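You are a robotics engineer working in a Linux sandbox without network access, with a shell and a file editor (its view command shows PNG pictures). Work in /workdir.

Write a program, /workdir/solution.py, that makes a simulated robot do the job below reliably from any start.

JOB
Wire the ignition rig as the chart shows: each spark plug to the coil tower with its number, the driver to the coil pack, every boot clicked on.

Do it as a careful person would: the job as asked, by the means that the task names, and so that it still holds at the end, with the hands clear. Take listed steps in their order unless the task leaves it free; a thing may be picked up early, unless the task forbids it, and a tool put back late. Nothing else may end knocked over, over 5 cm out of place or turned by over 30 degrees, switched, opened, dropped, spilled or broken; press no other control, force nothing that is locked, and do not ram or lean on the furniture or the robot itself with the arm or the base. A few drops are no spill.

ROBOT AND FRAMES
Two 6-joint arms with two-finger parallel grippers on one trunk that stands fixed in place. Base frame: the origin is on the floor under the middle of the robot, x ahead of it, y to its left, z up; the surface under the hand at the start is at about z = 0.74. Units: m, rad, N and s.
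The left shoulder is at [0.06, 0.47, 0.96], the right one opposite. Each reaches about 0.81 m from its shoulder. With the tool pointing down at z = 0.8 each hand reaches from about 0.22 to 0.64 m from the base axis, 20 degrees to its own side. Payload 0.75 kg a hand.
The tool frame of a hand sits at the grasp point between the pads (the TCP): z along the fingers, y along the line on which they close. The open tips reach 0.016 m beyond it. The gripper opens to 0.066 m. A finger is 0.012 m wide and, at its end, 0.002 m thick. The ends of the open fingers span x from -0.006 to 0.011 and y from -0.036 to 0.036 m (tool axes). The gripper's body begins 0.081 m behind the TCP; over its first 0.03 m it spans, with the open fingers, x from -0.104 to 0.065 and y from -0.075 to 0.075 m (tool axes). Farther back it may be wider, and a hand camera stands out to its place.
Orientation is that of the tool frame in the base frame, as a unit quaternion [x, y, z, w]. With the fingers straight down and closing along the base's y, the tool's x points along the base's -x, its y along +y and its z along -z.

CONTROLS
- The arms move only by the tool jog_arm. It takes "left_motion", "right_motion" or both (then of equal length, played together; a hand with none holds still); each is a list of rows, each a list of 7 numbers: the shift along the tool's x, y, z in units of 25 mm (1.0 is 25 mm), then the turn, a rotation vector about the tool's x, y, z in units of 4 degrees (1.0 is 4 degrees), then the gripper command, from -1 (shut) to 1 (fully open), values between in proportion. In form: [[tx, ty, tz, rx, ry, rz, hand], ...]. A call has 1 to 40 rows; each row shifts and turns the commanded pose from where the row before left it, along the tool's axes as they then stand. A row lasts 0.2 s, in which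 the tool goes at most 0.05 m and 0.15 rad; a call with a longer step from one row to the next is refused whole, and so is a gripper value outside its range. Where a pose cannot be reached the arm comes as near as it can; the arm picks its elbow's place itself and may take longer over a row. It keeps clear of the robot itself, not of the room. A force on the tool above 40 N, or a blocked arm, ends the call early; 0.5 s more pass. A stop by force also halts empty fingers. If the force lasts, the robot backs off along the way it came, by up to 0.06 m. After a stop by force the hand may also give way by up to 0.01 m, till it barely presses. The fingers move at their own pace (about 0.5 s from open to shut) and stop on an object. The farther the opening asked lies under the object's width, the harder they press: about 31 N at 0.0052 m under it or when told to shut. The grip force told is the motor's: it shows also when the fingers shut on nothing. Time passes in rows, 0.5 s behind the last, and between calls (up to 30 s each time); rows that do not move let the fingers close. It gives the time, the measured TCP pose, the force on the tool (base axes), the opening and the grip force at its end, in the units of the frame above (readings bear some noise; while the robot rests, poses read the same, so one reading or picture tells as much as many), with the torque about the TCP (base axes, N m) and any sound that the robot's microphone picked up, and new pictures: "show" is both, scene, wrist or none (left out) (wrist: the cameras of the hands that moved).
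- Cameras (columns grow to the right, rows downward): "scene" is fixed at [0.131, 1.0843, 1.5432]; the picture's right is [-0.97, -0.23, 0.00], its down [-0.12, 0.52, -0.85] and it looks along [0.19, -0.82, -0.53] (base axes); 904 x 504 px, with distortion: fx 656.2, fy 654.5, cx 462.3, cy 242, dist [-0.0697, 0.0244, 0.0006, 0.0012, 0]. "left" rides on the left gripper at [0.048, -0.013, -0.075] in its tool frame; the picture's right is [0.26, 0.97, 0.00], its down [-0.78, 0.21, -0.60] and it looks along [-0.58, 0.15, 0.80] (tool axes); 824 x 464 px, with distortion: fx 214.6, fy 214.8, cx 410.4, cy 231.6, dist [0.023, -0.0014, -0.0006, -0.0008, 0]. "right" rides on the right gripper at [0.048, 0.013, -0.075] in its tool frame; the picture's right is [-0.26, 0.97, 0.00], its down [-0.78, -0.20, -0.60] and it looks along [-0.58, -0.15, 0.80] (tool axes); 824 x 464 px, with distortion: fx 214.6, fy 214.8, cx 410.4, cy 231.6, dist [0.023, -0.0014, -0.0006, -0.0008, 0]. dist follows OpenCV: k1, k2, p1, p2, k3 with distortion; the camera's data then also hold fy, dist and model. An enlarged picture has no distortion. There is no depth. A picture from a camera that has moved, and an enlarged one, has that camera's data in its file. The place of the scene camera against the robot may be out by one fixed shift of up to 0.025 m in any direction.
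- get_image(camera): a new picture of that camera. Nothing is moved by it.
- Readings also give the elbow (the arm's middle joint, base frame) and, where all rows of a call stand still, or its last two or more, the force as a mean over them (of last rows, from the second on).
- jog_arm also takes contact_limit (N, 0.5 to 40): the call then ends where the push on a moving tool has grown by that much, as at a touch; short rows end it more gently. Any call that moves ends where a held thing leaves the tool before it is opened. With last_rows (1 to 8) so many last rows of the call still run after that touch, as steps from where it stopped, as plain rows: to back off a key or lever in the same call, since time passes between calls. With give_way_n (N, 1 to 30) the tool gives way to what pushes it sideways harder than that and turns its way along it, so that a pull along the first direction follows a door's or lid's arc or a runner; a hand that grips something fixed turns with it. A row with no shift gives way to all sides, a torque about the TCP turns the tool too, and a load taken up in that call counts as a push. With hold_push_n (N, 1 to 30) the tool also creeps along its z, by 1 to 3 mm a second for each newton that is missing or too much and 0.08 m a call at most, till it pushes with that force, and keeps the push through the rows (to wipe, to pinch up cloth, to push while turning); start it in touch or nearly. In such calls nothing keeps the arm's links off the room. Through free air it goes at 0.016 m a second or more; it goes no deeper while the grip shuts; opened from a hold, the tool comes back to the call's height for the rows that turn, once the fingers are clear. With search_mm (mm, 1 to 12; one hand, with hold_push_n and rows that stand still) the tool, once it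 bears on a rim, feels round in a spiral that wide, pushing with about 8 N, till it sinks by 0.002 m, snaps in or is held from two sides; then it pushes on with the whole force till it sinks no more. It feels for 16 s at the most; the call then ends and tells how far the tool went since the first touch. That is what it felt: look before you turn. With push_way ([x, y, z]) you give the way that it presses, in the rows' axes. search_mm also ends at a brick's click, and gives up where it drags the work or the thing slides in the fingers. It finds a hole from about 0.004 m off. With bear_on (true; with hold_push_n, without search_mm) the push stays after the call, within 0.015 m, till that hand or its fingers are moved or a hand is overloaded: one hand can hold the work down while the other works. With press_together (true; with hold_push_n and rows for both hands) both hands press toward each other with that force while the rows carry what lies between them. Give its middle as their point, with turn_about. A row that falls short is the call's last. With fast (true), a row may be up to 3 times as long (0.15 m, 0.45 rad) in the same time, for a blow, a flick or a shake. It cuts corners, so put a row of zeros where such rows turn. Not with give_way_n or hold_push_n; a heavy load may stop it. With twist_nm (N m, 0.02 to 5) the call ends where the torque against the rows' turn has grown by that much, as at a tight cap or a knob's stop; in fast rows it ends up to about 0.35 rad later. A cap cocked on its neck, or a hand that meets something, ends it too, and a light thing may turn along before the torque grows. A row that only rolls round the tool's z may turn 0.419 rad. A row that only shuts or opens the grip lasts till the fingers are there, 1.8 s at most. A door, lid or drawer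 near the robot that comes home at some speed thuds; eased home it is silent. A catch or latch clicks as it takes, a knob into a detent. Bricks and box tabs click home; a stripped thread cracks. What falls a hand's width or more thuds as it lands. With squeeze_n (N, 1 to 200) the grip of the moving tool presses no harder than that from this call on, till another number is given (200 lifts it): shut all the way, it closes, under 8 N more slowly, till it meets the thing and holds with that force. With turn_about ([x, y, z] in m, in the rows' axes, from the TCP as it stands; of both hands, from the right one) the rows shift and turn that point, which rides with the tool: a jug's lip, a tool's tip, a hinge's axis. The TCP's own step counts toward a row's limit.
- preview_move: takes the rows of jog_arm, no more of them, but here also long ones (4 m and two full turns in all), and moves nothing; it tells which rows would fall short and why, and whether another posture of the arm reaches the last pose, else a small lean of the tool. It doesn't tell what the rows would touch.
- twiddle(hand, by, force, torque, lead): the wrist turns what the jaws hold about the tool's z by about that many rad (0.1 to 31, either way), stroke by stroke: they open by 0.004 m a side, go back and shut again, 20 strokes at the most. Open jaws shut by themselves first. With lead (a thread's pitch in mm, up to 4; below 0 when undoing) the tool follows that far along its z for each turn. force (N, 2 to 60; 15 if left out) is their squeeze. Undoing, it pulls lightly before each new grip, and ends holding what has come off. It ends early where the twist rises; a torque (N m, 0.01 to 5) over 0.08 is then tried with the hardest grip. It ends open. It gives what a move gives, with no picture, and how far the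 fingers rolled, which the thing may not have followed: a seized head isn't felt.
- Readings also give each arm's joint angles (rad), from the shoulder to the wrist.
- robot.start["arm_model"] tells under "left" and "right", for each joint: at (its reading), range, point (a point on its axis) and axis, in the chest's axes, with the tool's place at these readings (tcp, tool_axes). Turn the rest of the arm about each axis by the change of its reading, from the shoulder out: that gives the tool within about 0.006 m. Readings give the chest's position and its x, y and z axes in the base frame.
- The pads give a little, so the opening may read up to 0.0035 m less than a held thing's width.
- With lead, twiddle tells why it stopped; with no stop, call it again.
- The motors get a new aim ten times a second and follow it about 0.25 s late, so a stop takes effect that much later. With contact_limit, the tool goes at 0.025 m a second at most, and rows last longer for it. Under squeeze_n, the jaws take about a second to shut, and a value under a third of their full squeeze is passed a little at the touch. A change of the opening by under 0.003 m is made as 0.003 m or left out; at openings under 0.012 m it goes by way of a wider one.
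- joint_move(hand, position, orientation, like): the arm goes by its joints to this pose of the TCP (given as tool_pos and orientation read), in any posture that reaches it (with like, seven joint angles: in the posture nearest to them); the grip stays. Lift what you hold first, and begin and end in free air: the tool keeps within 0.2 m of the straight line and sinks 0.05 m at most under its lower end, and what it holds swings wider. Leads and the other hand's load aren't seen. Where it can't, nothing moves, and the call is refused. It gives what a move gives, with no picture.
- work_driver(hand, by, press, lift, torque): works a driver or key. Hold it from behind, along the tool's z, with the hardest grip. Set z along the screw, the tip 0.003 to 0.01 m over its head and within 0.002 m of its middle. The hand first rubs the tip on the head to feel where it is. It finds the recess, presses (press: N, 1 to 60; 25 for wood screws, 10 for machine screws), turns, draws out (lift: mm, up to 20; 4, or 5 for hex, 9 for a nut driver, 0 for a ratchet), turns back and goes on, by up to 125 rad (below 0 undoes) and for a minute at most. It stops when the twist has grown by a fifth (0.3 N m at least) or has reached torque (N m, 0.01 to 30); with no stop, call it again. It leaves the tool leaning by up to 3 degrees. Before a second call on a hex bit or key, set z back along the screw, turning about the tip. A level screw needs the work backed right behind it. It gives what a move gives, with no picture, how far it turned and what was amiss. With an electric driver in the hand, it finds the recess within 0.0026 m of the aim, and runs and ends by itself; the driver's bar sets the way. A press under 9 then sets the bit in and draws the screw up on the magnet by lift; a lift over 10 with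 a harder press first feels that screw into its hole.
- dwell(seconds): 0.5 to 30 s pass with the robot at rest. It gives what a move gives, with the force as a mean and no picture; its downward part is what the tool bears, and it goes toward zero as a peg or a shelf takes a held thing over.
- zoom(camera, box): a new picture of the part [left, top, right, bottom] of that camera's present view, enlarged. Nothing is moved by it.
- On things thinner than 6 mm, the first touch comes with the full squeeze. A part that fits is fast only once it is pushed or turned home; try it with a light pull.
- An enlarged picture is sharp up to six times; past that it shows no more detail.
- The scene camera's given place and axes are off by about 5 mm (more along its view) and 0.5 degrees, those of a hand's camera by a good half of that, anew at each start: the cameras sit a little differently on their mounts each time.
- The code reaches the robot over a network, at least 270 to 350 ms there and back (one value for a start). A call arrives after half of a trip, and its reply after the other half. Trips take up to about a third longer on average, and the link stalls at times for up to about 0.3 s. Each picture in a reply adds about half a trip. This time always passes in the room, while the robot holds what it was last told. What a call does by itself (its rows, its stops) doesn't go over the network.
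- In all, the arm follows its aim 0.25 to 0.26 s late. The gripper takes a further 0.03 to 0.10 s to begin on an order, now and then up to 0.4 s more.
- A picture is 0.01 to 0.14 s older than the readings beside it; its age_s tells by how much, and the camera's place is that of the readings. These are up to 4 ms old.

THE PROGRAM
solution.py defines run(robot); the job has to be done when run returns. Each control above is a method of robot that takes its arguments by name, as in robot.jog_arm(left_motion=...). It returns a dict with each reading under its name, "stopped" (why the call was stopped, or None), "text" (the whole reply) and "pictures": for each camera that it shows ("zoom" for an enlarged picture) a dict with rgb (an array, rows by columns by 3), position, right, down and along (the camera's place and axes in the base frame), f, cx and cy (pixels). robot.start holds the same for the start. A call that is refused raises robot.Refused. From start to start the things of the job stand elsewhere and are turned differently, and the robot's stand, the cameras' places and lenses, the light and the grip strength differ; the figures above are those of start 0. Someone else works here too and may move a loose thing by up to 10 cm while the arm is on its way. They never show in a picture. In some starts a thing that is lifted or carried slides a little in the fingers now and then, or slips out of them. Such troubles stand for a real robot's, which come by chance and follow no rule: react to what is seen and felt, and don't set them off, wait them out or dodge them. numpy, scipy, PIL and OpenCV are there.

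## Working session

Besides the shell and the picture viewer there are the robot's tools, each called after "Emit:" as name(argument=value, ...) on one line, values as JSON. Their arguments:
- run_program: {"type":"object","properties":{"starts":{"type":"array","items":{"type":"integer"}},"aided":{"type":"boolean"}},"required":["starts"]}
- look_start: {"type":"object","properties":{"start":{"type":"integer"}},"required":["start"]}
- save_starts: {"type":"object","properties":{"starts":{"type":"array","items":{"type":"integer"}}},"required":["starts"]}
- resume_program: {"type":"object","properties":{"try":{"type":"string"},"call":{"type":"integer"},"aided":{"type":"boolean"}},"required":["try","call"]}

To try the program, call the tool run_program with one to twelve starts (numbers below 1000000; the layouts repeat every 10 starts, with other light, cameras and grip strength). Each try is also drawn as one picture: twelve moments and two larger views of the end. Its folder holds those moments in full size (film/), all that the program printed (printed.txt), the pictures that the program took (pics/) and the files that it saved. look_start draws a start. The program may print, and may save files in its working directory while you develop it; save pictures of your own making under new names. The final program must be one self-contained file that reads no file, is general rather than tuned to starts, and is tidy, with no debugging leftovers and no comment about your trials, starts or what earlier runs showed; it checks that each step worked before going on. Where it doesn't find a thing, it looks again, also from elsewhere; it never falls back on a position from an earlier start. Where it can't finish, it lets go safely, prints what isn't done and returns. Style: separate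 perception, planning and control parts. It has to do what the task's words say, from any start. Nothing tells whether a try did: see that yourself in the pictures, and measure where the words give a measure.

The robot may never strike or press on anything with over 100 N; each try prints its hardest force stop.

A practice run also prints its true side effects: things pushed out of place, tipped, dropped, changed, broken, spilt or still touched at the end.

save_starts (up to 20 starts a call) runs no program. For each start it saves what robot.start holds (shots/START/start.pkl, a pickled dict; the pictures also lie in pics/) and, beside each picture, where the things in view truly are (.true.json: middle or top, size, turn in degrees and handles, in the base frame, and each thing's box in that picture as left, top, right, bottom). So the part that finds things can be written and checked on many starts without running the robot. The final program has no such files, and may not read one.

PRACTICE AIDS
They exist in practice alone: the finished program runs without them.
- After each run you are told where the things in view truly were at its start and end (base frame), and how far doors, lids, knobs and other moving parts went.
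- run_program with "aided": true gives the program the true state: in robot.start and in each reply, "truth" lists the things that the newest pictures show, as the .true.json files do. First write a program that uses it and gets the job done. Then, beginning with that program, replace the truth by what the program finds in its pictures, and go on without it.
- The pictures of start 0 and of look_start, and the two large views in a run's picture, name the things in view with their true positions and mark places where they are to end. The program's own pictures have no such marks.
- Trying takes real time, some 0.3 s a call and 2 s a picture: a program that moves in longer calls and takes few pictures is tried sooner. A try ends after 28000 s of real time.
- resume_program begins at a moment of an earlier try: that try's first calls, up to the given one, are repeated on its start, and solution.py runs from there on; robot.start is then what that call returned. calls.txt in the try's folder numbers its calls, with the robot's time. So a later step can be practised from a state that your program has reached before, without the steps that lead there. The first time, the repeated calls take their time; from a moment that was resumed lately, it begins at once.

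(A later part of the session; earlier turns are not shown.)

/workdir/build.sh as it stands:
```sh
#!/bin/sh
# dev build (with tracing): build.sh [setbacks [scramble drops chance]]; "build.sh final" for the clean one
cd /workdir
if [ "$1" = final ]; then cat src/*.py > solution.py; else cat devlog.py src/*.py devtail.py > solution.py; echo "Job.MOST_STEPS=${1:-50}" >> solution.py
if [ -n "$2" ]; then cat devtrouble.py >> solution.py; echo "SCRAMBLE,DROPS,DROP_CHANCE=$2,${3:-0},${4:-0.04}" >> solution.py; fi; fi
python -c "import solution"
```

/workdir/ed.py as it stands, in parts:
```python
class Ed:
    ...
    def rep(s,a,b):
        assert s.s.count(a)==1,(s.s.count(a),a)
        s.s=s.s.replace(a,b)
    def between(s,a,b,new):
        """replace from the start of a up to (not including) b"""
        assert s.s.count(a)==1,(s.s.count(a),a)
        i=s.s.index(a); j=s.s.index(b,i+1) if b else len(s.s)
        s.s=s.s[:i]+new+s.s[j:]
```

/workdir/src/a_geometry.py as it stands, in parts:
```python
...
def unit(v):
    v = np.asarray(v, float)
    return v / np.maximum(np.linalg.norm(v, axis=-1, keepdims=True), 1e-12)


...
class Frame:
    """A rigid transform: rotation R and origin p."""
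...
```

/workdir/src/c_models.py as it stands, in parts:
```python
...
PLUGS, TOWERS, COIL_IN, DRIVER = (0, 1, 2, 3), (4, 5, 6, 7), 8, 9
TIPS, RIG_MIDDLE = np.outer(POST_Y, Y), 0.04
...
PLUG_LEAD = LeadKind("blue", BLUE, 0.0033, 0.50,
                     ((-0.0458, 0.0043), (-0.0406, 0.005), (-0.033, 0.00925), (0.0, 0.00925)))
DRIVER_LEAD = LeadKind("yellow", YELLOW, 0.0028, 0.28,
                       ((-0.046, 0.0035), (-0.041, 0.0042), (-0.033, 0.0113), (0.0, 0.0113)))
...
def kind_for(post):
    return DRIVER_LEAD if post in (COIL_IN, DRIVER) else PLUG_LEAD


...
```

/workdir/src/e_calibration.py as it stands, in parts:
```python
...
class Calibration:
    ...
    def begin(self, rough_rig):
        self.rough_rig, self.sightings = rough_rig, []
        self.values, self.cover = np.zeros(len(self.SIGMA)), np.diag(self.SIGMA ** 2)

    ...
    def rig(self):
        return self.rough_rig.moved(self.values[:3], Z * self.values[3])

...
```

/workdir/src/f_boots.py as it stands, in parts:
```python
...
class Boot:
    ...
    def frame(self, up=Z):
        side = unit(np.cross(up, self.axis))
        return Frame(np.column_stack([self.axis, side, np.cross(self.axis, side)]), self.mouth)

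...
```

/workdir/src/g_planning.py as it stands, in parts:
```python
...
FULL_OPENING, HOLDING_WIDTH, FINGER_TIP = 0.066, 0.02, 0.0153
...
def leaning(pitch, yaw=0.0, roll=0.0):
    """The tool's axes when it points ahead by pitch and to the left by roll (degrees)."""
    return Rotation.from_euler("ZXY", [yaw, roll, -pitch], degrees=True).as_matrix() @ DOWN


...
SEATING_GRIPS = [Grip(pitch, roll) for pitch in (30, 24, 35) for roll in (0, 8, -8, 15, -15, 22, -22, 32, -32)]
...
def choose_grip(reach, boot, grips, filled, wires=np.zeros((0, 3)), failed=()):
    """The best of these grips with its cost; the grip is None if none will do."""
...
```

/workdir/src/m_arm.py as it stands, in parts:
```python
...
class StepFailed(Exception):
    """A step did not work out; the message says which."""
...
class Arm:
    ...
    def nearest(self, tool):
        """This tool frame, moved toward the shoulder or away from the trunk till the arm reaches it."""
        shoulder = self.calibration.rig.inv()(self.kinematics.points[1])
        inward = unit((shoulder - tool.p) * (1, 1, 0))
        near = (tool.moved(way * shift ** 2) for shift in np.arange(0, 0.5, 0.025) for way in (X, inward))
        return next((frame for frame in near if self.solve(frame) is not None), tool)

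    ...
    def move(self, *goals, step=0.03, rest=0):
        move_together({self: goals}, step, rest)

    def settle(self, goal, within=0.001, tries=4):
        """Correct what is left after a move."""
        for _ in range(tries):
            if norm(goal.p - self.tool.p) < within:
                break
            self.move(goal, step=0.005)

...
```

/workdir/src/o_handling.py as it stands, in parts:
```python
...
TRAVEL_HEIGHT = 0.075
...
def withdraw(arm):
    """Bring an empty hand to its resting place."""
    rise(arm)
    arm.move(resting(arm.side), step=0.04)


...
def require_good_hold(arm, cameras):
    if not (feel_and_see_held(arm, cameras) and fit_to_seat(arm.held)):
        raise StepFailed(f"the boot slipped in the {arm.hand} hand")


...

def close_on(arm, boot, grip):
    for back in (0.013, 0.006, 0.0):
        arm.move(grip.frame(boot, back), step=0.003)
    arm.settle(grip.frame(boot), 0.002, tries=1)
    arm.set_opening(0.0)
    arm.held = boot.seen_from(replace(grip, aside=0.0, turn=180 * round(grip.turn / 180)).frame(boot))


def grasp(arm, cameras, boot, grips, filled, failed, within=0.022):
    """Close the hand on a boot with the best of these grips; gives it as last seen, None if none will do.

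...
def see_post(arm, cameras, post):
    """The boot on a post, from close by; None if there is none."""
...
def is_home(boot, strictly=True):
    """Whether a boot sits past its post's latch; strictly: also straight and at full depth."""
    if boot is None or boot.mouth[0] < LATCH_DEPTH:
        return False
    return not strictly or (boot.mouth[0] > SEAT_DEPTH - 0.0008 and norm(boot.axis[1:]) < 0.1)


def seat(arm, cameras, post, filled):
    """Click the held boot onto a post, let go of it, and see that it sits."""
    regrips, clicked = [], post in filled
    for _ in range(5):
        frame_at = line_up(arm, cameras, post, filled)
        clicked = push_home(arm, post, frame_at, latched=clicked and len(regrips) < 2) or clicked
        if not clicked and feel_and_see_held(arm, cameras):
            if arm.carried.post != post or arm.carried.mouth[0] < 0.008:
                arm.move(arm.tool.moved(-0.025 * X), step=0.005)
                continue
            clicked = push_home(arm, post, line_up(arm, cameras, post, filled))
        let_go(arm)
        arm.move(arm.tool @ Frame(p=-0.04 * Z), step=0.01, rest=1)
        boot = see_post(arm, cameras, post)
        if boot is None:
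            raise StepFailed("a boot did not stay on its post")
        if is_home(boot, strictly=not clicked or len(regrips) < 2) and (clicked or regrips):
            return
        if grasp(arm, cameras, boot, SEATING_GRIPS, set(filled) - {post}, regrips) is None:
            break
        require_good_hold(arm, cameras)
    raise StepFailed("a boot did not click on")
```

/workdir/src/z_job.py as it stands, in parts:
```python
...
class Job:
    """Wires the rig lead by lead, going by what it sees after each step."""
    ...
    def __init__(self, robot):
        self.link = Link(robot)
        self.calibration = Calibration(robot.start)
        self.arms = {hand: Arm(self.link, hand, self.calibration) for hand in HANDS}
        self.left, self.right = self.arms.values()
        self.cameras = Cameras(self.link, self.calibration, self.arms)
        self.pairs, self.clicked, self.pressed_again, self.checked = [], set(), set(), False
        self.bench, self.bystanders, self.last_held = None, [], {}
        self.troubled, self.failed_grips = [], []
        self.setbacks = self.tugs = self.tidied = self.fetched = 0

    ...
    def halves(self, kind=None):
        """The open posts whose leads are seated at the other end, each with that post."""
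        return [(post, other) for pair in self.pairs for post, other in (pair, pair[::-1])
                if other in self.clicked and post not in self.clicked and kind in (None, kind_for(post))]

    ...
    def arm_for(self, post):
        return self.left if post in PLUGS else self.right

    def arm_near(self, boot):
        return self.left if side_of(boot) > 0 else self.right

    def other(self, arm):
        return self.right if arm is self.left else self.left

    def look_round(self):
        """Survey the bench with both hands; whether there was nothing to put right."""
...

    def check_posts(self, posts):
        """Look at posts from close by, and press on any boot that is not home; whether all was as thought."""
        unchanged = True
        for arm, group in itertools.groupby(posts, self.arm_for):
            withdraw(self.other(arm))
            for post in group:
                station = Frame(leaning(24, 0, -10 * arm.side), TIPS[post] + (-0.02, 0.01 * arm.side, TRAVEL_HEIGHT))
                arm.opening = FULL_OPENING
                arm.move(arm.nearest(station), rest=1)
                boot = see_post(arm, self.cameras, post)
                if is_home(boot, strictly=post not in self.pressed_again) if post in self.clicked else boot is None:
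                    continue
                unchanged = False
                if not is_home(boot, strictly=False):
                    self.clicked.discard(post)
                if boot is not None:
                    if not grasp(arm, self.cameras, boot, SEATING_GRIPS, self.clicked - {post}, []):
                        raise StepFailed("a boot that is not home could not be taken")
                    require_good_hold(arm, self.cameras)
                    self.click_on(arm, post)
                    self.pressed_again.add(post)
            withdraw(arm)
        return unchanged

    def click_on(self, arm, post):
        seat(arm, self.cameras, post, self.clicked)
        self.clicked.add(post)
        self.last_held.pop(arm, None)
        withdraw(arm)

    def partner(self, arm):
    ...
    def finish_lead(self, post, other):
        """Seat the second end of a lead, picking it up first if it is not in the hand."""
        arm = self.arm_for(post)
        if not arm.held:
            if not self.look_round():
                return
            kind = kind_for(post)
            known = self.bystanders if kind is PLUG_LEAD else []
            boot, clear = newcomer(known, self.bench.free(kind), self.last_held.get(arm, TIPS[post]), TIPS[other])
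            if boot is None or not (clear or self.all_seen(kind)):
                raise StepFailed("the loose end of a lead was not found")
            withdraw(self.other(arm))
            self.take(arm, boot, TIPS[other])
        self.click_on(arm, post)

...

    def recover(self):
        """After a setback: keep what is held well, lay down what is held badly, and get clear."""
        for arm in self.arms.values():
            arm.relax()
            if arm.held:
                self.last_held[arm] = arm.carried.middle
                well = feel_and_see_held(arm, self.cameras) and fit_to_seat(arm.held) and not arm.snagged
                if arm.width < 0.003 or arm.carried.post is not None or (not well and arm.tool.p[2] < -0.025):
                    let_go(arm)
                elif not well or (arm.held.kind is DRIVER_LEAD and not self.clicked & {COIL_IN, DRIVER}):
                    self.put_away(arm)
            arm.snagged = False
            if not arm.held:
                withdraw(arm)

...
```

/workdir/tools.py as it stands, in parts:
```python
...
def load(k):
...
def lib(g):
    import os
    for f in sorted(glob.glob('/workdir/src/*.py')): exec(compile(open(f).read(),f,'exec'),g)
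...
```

```bash
cd /workdir && python - <<'E'
import tools,numpy as np
np.set_printoptions(precision=3,suppress=True,linewidth=200)
for key,h,lo,hi in (('22:119','left',252,266),('22:116','right',446,457)):
    L=tools.load(key)
    for n,name,kw,r in L:
        if lo<=n<=hi and name!='zoom':
            print(n,name,len(kw.get(h+'_motion',[])),r.get(h+'_tool_pos'),r.get(h+'_wrist_force'),r.get(h+'_grip_width'),np.array(r.get(h+'_joint angles'))[[0,1,3,4,5,6]],r.get('heard'),(r.get('stopped') or '')[:30])
    print()
E
```

```text
252 jog_arm 20 [0.2988, 0.3542, 0.8634] [2.6, -1.0, 5.3] 0.0498 [ 0.728  0.159  2.183 -0.4    1.19   2.543] None 
254 jog_arm 6 [0.2983, 0.3587, 0.7861] [1.4, -2.7, 4.1] 0.0258 [ 0.717  0.374  2.231 -0.461  0.953  2.672] None 
255 jog_arm 4 [0.2973, 0.3582, 0.7749] [-5.1, 5.0, 4.7] 0.0258 [ 0.721  0.41   2.227 -0.469  0.93   2.684] None 
257 jog_arm 2 [0.2973, 0.3589, 0.7695] [0.8, -3.3, 4.8] 0.0258 [ 0.716  0.428  2.225 -0.471  0.915  2.691] None 
258 jog_arm 3 [0.297, 0.3581, 0.7627] [3.9, -1.4, 4.2] 0.0258 [ 0.719  0.447  2.229 -0.483  0.89   2.709] None 
259 jog_arm 2 [0.2975, 0.3589, 0.759] [-9.8, 5.8, 14.8] 0.0258 [ 0.716  0.461  2.224 -0.483  0.885  2.705] None 
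260 jog_arm 1 [0.2975, 0.359, 0.7589] [-10.1, 7.7, 20.8] 0.0258 [ 0.716  0.463  2.224 -0.483  0.885  2.705] None 
261 jog_arm 3 [0.2975, 0.3588, 0.7591] [-1.9, 0.7, 3.4] 0.0178 [ 0.717  0.463  2.222 -0.483  0.887  2.707] None stopped in row 1 (left hand): 
263 jog_arm 0 [0.2976, 0.3587, 0.7591] [-1.2, 1.7, 2.0] 0.0188 [ 0.717  0.463  2.222 -0.485  0.887  2.707] None 
265 jog_arm 0 [0.2977, 0.3586, 0.7591] [-1.5, 1.2, 1.2] 0.0188 [ 0.717  0.463  2.222 -0.485  0.887  2.707] None 

446 jog_arm 14 [0.507, 0.0225, 0.8652] [-14.8, -20.2, -0.7] 0.0657 [ 0.901  1.025  0.616 -0.253  1.107  0.937] None 
449 jog_arm 6 [0.5271, 0.0374, 0.8296] [3.2, 3.5, 4.4] 0.0258 [ 0.932  1.059  0.75  -0.524  0.813  1.262] None 
450 jog_arm 4 [0.5297, 0.039, 0.8212] [-12.2, -20.3, 2.5] 0.0258 [ 0.934  1.089  0.724 -0.545  0.81   1.285] None 
452 jog_arm 3 [0.5304, 0.0443, 0.8173] [-11.7, -17.0, 2.6] 0.0258 [ 0.937  1.117  0.684 -0.543  0.813  1.285] None 
453 jog_arm 3 [0.5313, 0.0461, 0.8172] [-5.9, -8.1, 7.0] 0.0262 [ 0.939  1.127  0.665 -0.543  0.819  1.285] None 
454 jog_arm 5 [0.5313, 0.0469, 0.8168] [5.9, 11.6, 4.6] 0.0268 [ 0.941  1.136  0.648 -0.548  0.831  1.279] None stopped in row 5 (right hand):
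455 joint_move 0 [0.5312, 0.0467, 0.8169] [4.3, 6.3, 2.3] 0.0264 [ 0.942  1.136  0.649 -0.55   0.833  1.283] None 
456 jog_arm 2 [0.5314, 0.0461, 0.817] [13.7, 19.5, -0.6] 0.026 [ 0.939  1.126  0.67  -0.546  0.815  1.292] None 
457 joint_move 0 [0.5314, 0.0461, 0.817] [11.8, 17.7, -1.0] 0.026 [ 0.939  1.124  0.672 -0.546  0.813  1.293] None 
```

```bash
cd /workdir && cat > t38.py <<'E'
import tools,numpy as np,glob,sys
np.set_printoptions(precision=1,suppress=True,linewidth=200)
rows=[]
for run in sys.argv[1:]:
  for d in sorted(glob.glob(f'runs/{int(run):03d}_start*')):
    key=f"{run}:{d.split('start')[1]}"
    L=tools.load(key)
    for h in('left','right'):
        last=1
        for i,(n,name,kw,r) in enumerate(L):
            m=kw.get(h+'_motion')
            if not m: continue
            g=m[-1][6]
            if g<=-0.999 and last>-0.999:
                j=i-1
                while L[j][1]!='zoom': j-=1
                seq=[L[k][3] for k in range(j-1,i+1) if L[k][1]!='zoom']
                f=np.array([s[h+'_wrist_force'][2] for s in seq]); z=np.array([s[h+'_tool_pos'][2] for s in seq])
                rows.append((key,n,h,f-f[0],(z-z[0])*1e3,z[-1],r[h+'_grip_width']))
            last=g
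print(len(rows))
pk=np.array([r[3][:-1].max() for r in rows]); print(np.percentile(pk,[50,75,90,95,99,100]))
for r in rows:
    if r[3].max()>9: print(*r)
E
python t38.py 16 19 22
```

```text
364
[ 1.1  2.7  5.6  8.7 15.8 28.4]
16:50 45 left [ 0.  -1.   3.5  9.2 14.7 15.1] [  0.   -5.9 -10.3 -10.3 -10.4 -10.8] 0.7696 0.0174
16:53 50 left [ 0.  -1.7  0.6  9.  16.2 12.8] [  0.   -7.  -12.6 -13.6 -14.1 -14.3] 0.7664 0.0171
16:54 67 left [ 0.  -1.1  0.   3.5  9.  11.1] [  0.   -6.5 -13.9 -17.5 -17.5 -17.7] 0.7581 0.0178
16:57 79 left [ 0.  -0.3  2.4 10.2 14.2 10.7] [  0.   -5.4 -11.2 -11.2 -12.7 -17.9] 0.7621 0.0178
16:57 187 right [ 0.   1.8 10.6 20.3 28.4 23.9] [ 0.  -3.4 -3.7 -3.6 -3.7 -4.1] 0.7695 0.0146
16:58 409 left [ 0.   0.  -0.1  7.2 10.4] [  0.   -5.6 -11.2 -15.9 -15.9] 0.7594 0.0178
19:80 47 left [ 0.   0.3  0.9  7.7 11.1  9.6] [  0.   -4.5 -11.8 -14.5 -15.  -15.7] 0.7658 0.0175
19:80 384 right [ 0.  -0.8  0.6  7.7 11.   9.5] [  0.   -5.3 -11.3 -16.3 -16.4 -17.1] 0.7623 0.0169
19:80 473 right [ 0.   0.6  0.8  6.6 11.3  7.4] [  0.   -5.1 -11.6 -16.5 -16.6 -17.5] 0.7576 0.0204
19:83 50 left [ 0.  -0.7  2.7  8.1  9.7 11.1] [  0.   -5.1 -13.6 -14.1 -14.4 -14.7] 0.7669 0.0168
19:87 310 left [0.  0.  1.3 3.  9.7 5.4] [  0.   -5.6 -11.2 -15.8 -15.9 -16.7] 0.7623 0.0168
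19:87 221 right [ 0.  -0.4 -0.1  9.3 15.6 13.6] [  0.   -5.6 -13.4 -14.5 -14.7 -15.8] 0.7634 0.0178
22:110 47 left [ 0.  -1.2  2.2  8.8 12.9 14.2] [  0.   -8.7 -13.6 -13.9 -14.  -14.4] 0.7698 0.017
22:110 61 left [ 0.  -0.7  3.6 10.2 13.  13.2] [  0.   -3.4 -11.8 -12.  -12.3 -12.2] 0.7682 0.0178
22:113 47 left [0.  1.7 1.  7.4 9.9 9.1] [  0.   -4.8 -12.2 -14.5 -14.4 -15.4] 0.7632 0.0175
22:119 50 left [ 0.   1.   2.2  8.6 10.8 11.7] [  0.   -4.8 -12.3 -16.6 -16.7 -16.5] 0.7583 0.0179
22:119 155 left [ 0.   0.7  0.   6.  12.8 15.2] [  0.   -4.6 -11.4 -15.9 -16.  -16.1] 0.7586 0.0179
22:119 261 left [ 0.   0.1 -0.5 10.1 16.1 -1.3] [  0.   -5.4 -12.2 -15.9 -16.  -15.8] 0.7591 0.0178
22:119 388 left [ 0.   1.9  2.2 12.5 19.2 16.5] [  0.   -3.5 -10.5 -13.8 -13.9 -14.4] 0.7604 0.0175
```

```bash
cd /workdir && sed -n 1,32p src/a_geometry.py && python - <<'E'
from ed import Ed
with Ed('src/o_handling.py') as e:
    e.rep('''def close_on(arm, boot, grip):
    for back in (0.013, 0.006, 0.0):
        arm.move(grip.frame(boot, back), step=0.003)
    arm.settle(grip.frame(boot), 0.002, tries=1)
''','''def close_on(arm, boot, grip):
    """Go the last of the way, no farther than till the fingertips touch down, and shut the fingers."""
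    unloaded = arm.force[2]
    for back in (0.013, 0.006, 0.0):
        arm.move(grip.frame(boot, back), step=0.003)
        if arm.force[2] > unloaded + 6:
            break
    else:
        arm.settle(grip.frame(boot), 0.002, tries=1)
''')
    e.rep('''    """Click the held boot onto a post, let go of it, and see that it sits."""
''','''    """Click the held boot onto a post, let go of it, and see that it sits.

    Where no click is heard, the boot is taken anew and pushed again, and must be seen at its full depth.
    """
''')
    e.rep("latched=clicked and len(regrips) < 2)","latched=clicked)")
    e.rep("is_home(boot, strictly=not clicked or len(regrips) < 2) and","is_home(boot, strictly=not clicked) and")
with Ed('src/z_job.py') as e:
    e.rep("self.pairs, self.clicked, self.pressed_again, self.checked = [], set(), set(), False","self.pairs, self.clicked, self.straightened, self.checked = [], set(), [], False")
    e.rep('''    def arm_near(self, boot):
''','''    def arm_beside(self, post):
        return self.left if self.calibration.rig(TIPS[post])[1] > 0 else self.right

    def arm_near(self, boot):
''')
    e.between('    def check_posts(self, posts):','    def click_on(','''    def check_posts(self, posts):
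        """Look at posts from close by, and press on any boot that is not home; whether all was as thought."""
        unchanged = True
        for arm, group in itertools.groupby(posts, self.arm_beside):
            withdraw(self.other(arm))
            for post in group:
                unchanged &= self.check_post(arm, post)
            withdraw(arm)
        return unchanged

    def check_post(self, arm, post):
        station = Frame(leaning(24, 0, -10 * arm.side), TIPS[post] + (-0.02, 0.01 * arm.side, TRAVEL_HEIGHT))
        arm.opening = FULL_OPENING
        arm.move(arm.nearest(station), rest=1)
        boot = see_post(arm, self.cameras, post)
        if is_home(boot, strictly=self.straightened.count(post) < 2) if post in self.clicked else boot is None:
            return True
        if is_home(boot, strictly=False):
            self.straightened.append(post)
        else:
            self.clicked.discard(post)
        if boot is not None:
            if not grasp(arm, self.cameras, boot, SEATING_GRIPS, self.clicked - {post}, self.failed_grips):
                raise StepFailed("a boot that is not home could not be taken")
            require_good_hold(arm, self.cameras)
            self.failed_grips = []
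            self.click_on(arm, post)
        return False

''')
    e.rep('''        arm = self.arm_for(post)
        if not arm.held:
            if not self.look_round():''','''        arm = max((self.arm_for(post), self.arm_beside(post)), key=lambda arm: arm.held is not None)
        if not arm.held:
            if not self.look_round():''')
E
cat ed.py; grep -n "def click_on" -B3 -A6 src/z_job.py; ./build.sh 50; sed -n 1,30p t18.py; grep -n "layouts.pkl" t*.py | head
```

```text
"""Wires the ignition rig: each spark plug to the tower with its number, the driver to the coil pack.

The hands first look at the rig from several sides, which corrects the arms' readings and shows
the numbers. A blue lead is then taken by both ends, a short tug telling which two boots belong
together, and is clicked onto a plug and its tower. The yellow lead follows. Each boot has to be
heard to click and seen to sit home, and all ten are looked at once more at the end.

The parts, in order: geometry, shapes, perception, planning, control.
"""

import contextlib
import functools
import itertools
from dataclasses import dataclass, replace

import cv2
import numpy as np
from scipy.optimize import linear_sum_assignment
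from scipy.sparse.csgraph import connected_components
from scipy.spatial import cKDTree
from scipy.spatial.transform import Rotation

# ======================================================================================
# Geometry
# ======================================================================================

X, Y, Z = np.eye(3)


def unit(v):
    v = np.asarray(v, float)
    return v / np.maximum(np.linalg.norm(v, axis=-1, keepdims=True), 1e-12)
class Ed:
    def __init__(s,p): s.p='/workdir/'+p; s.s=open(s.p).read()
    def __enter__(s): return s
    def __exit__(s,t,*a):
        if t is None: open(s.p,'w').write(s.s)
    def rep(s,a,b):
        assert s.s.count(a)==1,(s.s.count(a),a)
        s.s=s.s.replace(a,b)
    def between(s,a,b,new):
        """replace from the start of a up to (not including) b"""
        assert s.s.count(a)==1,(s.s.count(a),a)
        i=s.s.index(a); j=s.s.index(b,i+1) if b else len(s.s)
        s.s=s.s[:i]+new+s.s[j:]
136-            self.click_on(arm, post)
137-        return False
138-
139:    def click_on(self, arm, post):
140-        seat(arm, self.cameras, post, self.clicked)
141-        self.clicked.add(post)
142-        self.last_held.pop(arm, None)
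143-        withdraw(arm)
144-
145-    def partner(self, arm):
from tools import *
lib(globals()); exec(open('exp.py').read())
ims=[]; out={}
for s in(0,1,3,4,5,6,7,8,9):
    R=Replay(f'8:{s}'); cal,arms,cams=setup(R); read_numbers(arms,cams)
    d=cams.labels.digits; A=np.sort([[d[p][1]@d[t][1] for t in TOWERS] for p in PLUGS],1); print(s,(A[:,-1]*100).round(),(A[:,-2]*100).round(),[int(d[p][0]) for p in sorted(d)])
    views=[]; look=cams.look; cams.look=lambda *a,**k:(views.append(look(*a,**k)),views[-1])[1]
    boots=survey(list(arms.values()),cams); out[s]=(cal.rough_rig.R,cal.rough_rig.p,cal.values,[(b.kind.name,b.mouth,b.axis,b.match) for b in boots])
    print('   ',[round(b.match,2).item() for b in boots])
    xs,ys=np.meshgrid(np.arange(.06,-.32,-.00115),np.arange(.5,-.5,-.00115),indexing='ij'); P=np.dstack([xs,ys,xs*0-.042]); im=np.zeros((*xs.shape,3),np.uint8)
    B=cal.rig(P)
    for k,v in enumerate(views):
        m=((B[...,0]>.41)==(k>1))&((B[...,1]<0)==(k%2==1)); im[m]=sample(v.rgb,v.project(P))[...,::-1][m]
    px=lambda p:(int((.5-p[1])/.00115),int((.06-p[0])/.00115))
    for b in boots: cv2.arrowedLine(im,px(b.mouth-.04*b.axis),px(b.mouth),(0,0,255),1,tipLength=.2)
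    cv2.putText(im,str(s),(5,25),0,1,(0,0,255),2); ims.append(im)
pickle.dump(out,open('layouts.pkl','wb'))
sheet(ims[:8],2,'view/a.jpg')
t18.py:17:pickle.dump(out,open('layouts.pkl','wb'))
t19.py:3:D=pickle.load(open('layouts.pkl','rb'))
t29.py:3:D=pickle.load(open('layouts.pkl','rb'))
t30.py:3:D=pickle.load(open('layouts.pkl','rb'))
```

```bash
cd /workdir; cat t29.py | head -20; sed -n 1,45p src/e_calibration.py
```

```text
from tools import *
lib(globals()); import time
D=pickle.load(open('layouts.pkl','rb'))
for s in (0,4,7):
    R,p,vals,bs=D[s]
    class Rb: start=load(f'8:{s}')[0][3]
    j=Job(Rb); j.calibration.begin(Frame(R,p)); j.calibration.values=vals; print('layout',s,j.calibration.rig.p)
    for arm in (j.left,j.right):
        for y in (0.15,0.3,0.42,0.5):
            out=[]
            for x in (-.29,-.275,-.26,-.24,-.22):
                b=Boot(PLUG_LEAD,np.array([x,y*arm.side,-.0408]),Y*arm.side)
                g,c=choose_grip(arm.solve,b,SEATING_GRIPS,set()); t='S'
                if g is None: g,c=choose_grip(arm.solve,b,SHIFTING_GRIPS,set()); t='h'
                out.append(f'{t}{g.pitch},{g.roll},{g.turn:.0f},{g.behind_mouth*1e3:.0f}' if g else '-')
            print('  ',arm.hand,y,*[o.ljust(16) for o in out])
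        b=Boot(PLUG_LEAD,np.array([-.1,0,0]),X); held=b.seen_from(Grip(30,0).frame(b)); arm.opening=0
        print('   hoist',[arm.solve(carrying_frame(arm.solve,held,(-.035,y*arm.side,z),50*arm.side)) is not None for y in (.2,.3,.4,.52) for z in (.24,.3)])


# ======================================================================================
# Perception: where the rig, the hands and the cameras truly are
# ======================================================================================

HANDS = ("left", "right")
SIDE = {"left": 1, "right": -1}


def read_tool(reply, hand):
    return Frame(Rotation.from_quat(reply[hand + "_orientation"]).as_matrix(), reply[hand + "_tool_pos"])


def carried(lever):
    """How a shift and turn about one point moves a frame that lies at lever from it."""
    return np.block([[np.eye(3), np.cross(lever, np.eye(3))], [np.zeros((3, 3)), np.eye(3)]])


class Calibration:
    """Learns the rig's place and the errors of joints and cameras from sightings of the rig."""

    ARM_SIGMA = ([0.002] * 3 + [0.003] * 3                  # seat of the shoulder
                 + [0.025] * 3 + [0.08] * 3                 # zero of each joint
                 + [0.015] * 2                              # sag of shoulder and elbow
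                 + [0.0025] * 3 + [0.005] * 3)              # seat of the hand camera
    PARTS = {"rig": slice(0, 4), "scene": slice(4, 10), "left": slice(10, 30), "right": slice(30, 50)}
    SIGMA = np.array([0.04, 0.04, 0.012, 0.12] + [0.016] * 3 + [0.009] * 3 + ARM_SIGMA * 2)
    LEFT_OVER = np.diag([0.0005] * 3 + [0.003] * 3) ** 2

    def __init__(self, start):
        chest = Frame(np.array(start["chest axes"], float).T, start["chest position"])
        self.kinematics = {h: Kinematics(start["arm_model"][h], chest) for h in HANDS}
        self.mounts = {h: self.kinematics[h].tool.inv() @ View(start["pictures"][h]).frame for h in HANDS}
        self.scene = View(start["pictures"]["scene"]).frame
        self.begin(Frame())

    def begin(self, rough_rig):
        self.rough_rig, self.sightings = rough_rig, []
        self.values, self.cover = np.zeros(len(self.SIGMA)), np.diag(self.SIGMA ** 2)

    @property
    def rig(self):
        return self.rough_rig.moved(self.values[:3], Z * self.values[3])
```

```bash
cd /workdir && cat > t39.py <<'E'
from tools import *
lib(globals()); import time
D=pickle.load(open('layouts.pkl','rb'))
for s in D:
    R,p,vals,bs=D[s]
    class Rb: start=load(f'8:{s}')[0][3]
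    j=Job(Rb); j.calibration.begin(Frame(R,p)); j.calibration.values=vals
    out=[]
    for post in (0,3,4,5,6,8,9):
        arm=j.arm_beside(post); cs=[]
        for ty,tz in ((0,0),(.14,.14),(-.14,.14),(.14,-.14),(-.14,-.14)):
            b=Boot(kind_for(post),TIPS[post]+.014*X,unit((1,ty,tz)))
            cs.append(choose_grip(arm.solve,b,SEATING_GRIPS,set(range(10))-{post})[1])
        out.append(f'{post}{arm.hand[0]}:{cs[0]:.1f}/{max(cs):.1f}')
    print(s,j.calibration.rig.p.round(3).tolist(),*out)
E
python t39.py
```

```text
0 [0.497, -0.014, 0.793] 0l:0.3/0.5 3l:0.1/0.5 4r:0.7/1.2 5r:0.3/0.8 6r:0.1/0.7 8r:0.3/0.7 9r:0.4/0.7
1 [0.496, 0.037, 0.789] 0l:0.3/0.5 3l:0.1/0.4 4l:0.3/0.7 5r:0.7/1.2 6r:0.3/0.9 8r:0.2/0.6 9r:0.3/0.7
3 [0.492, 0.037, 0.791] 0l:0.3/0.6 3l:0.1/0.4 4l:0.3/0.6 5r:0.7/1.2 6r:0.3/0.9 8r:0.2/0.6 9r:0.4/0.7
4 [0.549, 0.048, 0.789] 0l:0.3/0.6 3l:0.1/0.5 4l:0.5/0.9 5l:1.5/2.1 6r:0.9/1.3 8r:0.3/0.7 9r:0.3/0.6
5 [0.498, 0.044, 0.788] 0l:0.3/0.6 3l:0.1/0.4 4l:0.3/0.6 5l:0.8/1.3 6r:0.4/0.9 8r:0.2/0.6 9r:0.3/0.6
6 [0.539, 0.041, 0.79] 0l:0.3/0.6 3l:0.1/0.5 4l:0.5/0.9 5r:1.4/2.0 6r:0.7/1.2 8r:0.2/0.7 9r:0.3/0.6
7 [0.551, -0.066, 0.792] 0l:0.2/0.4 3l:0.5/1.0 4r:0.5/0.9 5r:0.2/0.8 6r:0.1/0.7 8r:0.3/0.7 9r:0.4/0.7
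8 [0.487, -0.064, 0.791] 0l:0.2/0.5 3l:0.3/0.6 4r:0.2/0.5 5r:0.1/0.8 6r:0.2/1.0 8r:0.4/1.0 9r:0.5/0.8
9 [0.497, 0.043, 0.792] 0l:0.3/0.6 3l:0.1/0.4 4l:0.3/0.6 5l:0.8/1.3 6r:0.4/0.9 8r:0.2/0.6 9r:0.3/0.6
```

```bash
cd /workdir && python - <<'E'
from ed import Ed
with Ed('src/z_job.py') as e:
    e.rep("self.calibration.rig(TIPS[post])[1] > 0 else","self.calibration.rig(TIPS[post])[1] > 0.02 else")
    e.rep("elif not well or (arm.held.kind is DRIVER_LEAD and not self.clicked & {COIL_IN, DRIVER}):","elif not (well and self.seats_next(arm)):")
    e.rep('''    def recover(self):
''','''    def seats_next(self, arm):
        """Whether the boot in this hand is the next one for it to seat."""
        if not self.halves():
            return arm.held.kind is PLUG_LEAD
        return all(arm.held.kind is kind_for(post) and arm in (self.arm_for(post), self.arm_beside(post))
                   for post, _ in self.halves())

    def recover(self):
''')
E
./build.sh 50
```

```text
(no output)
```

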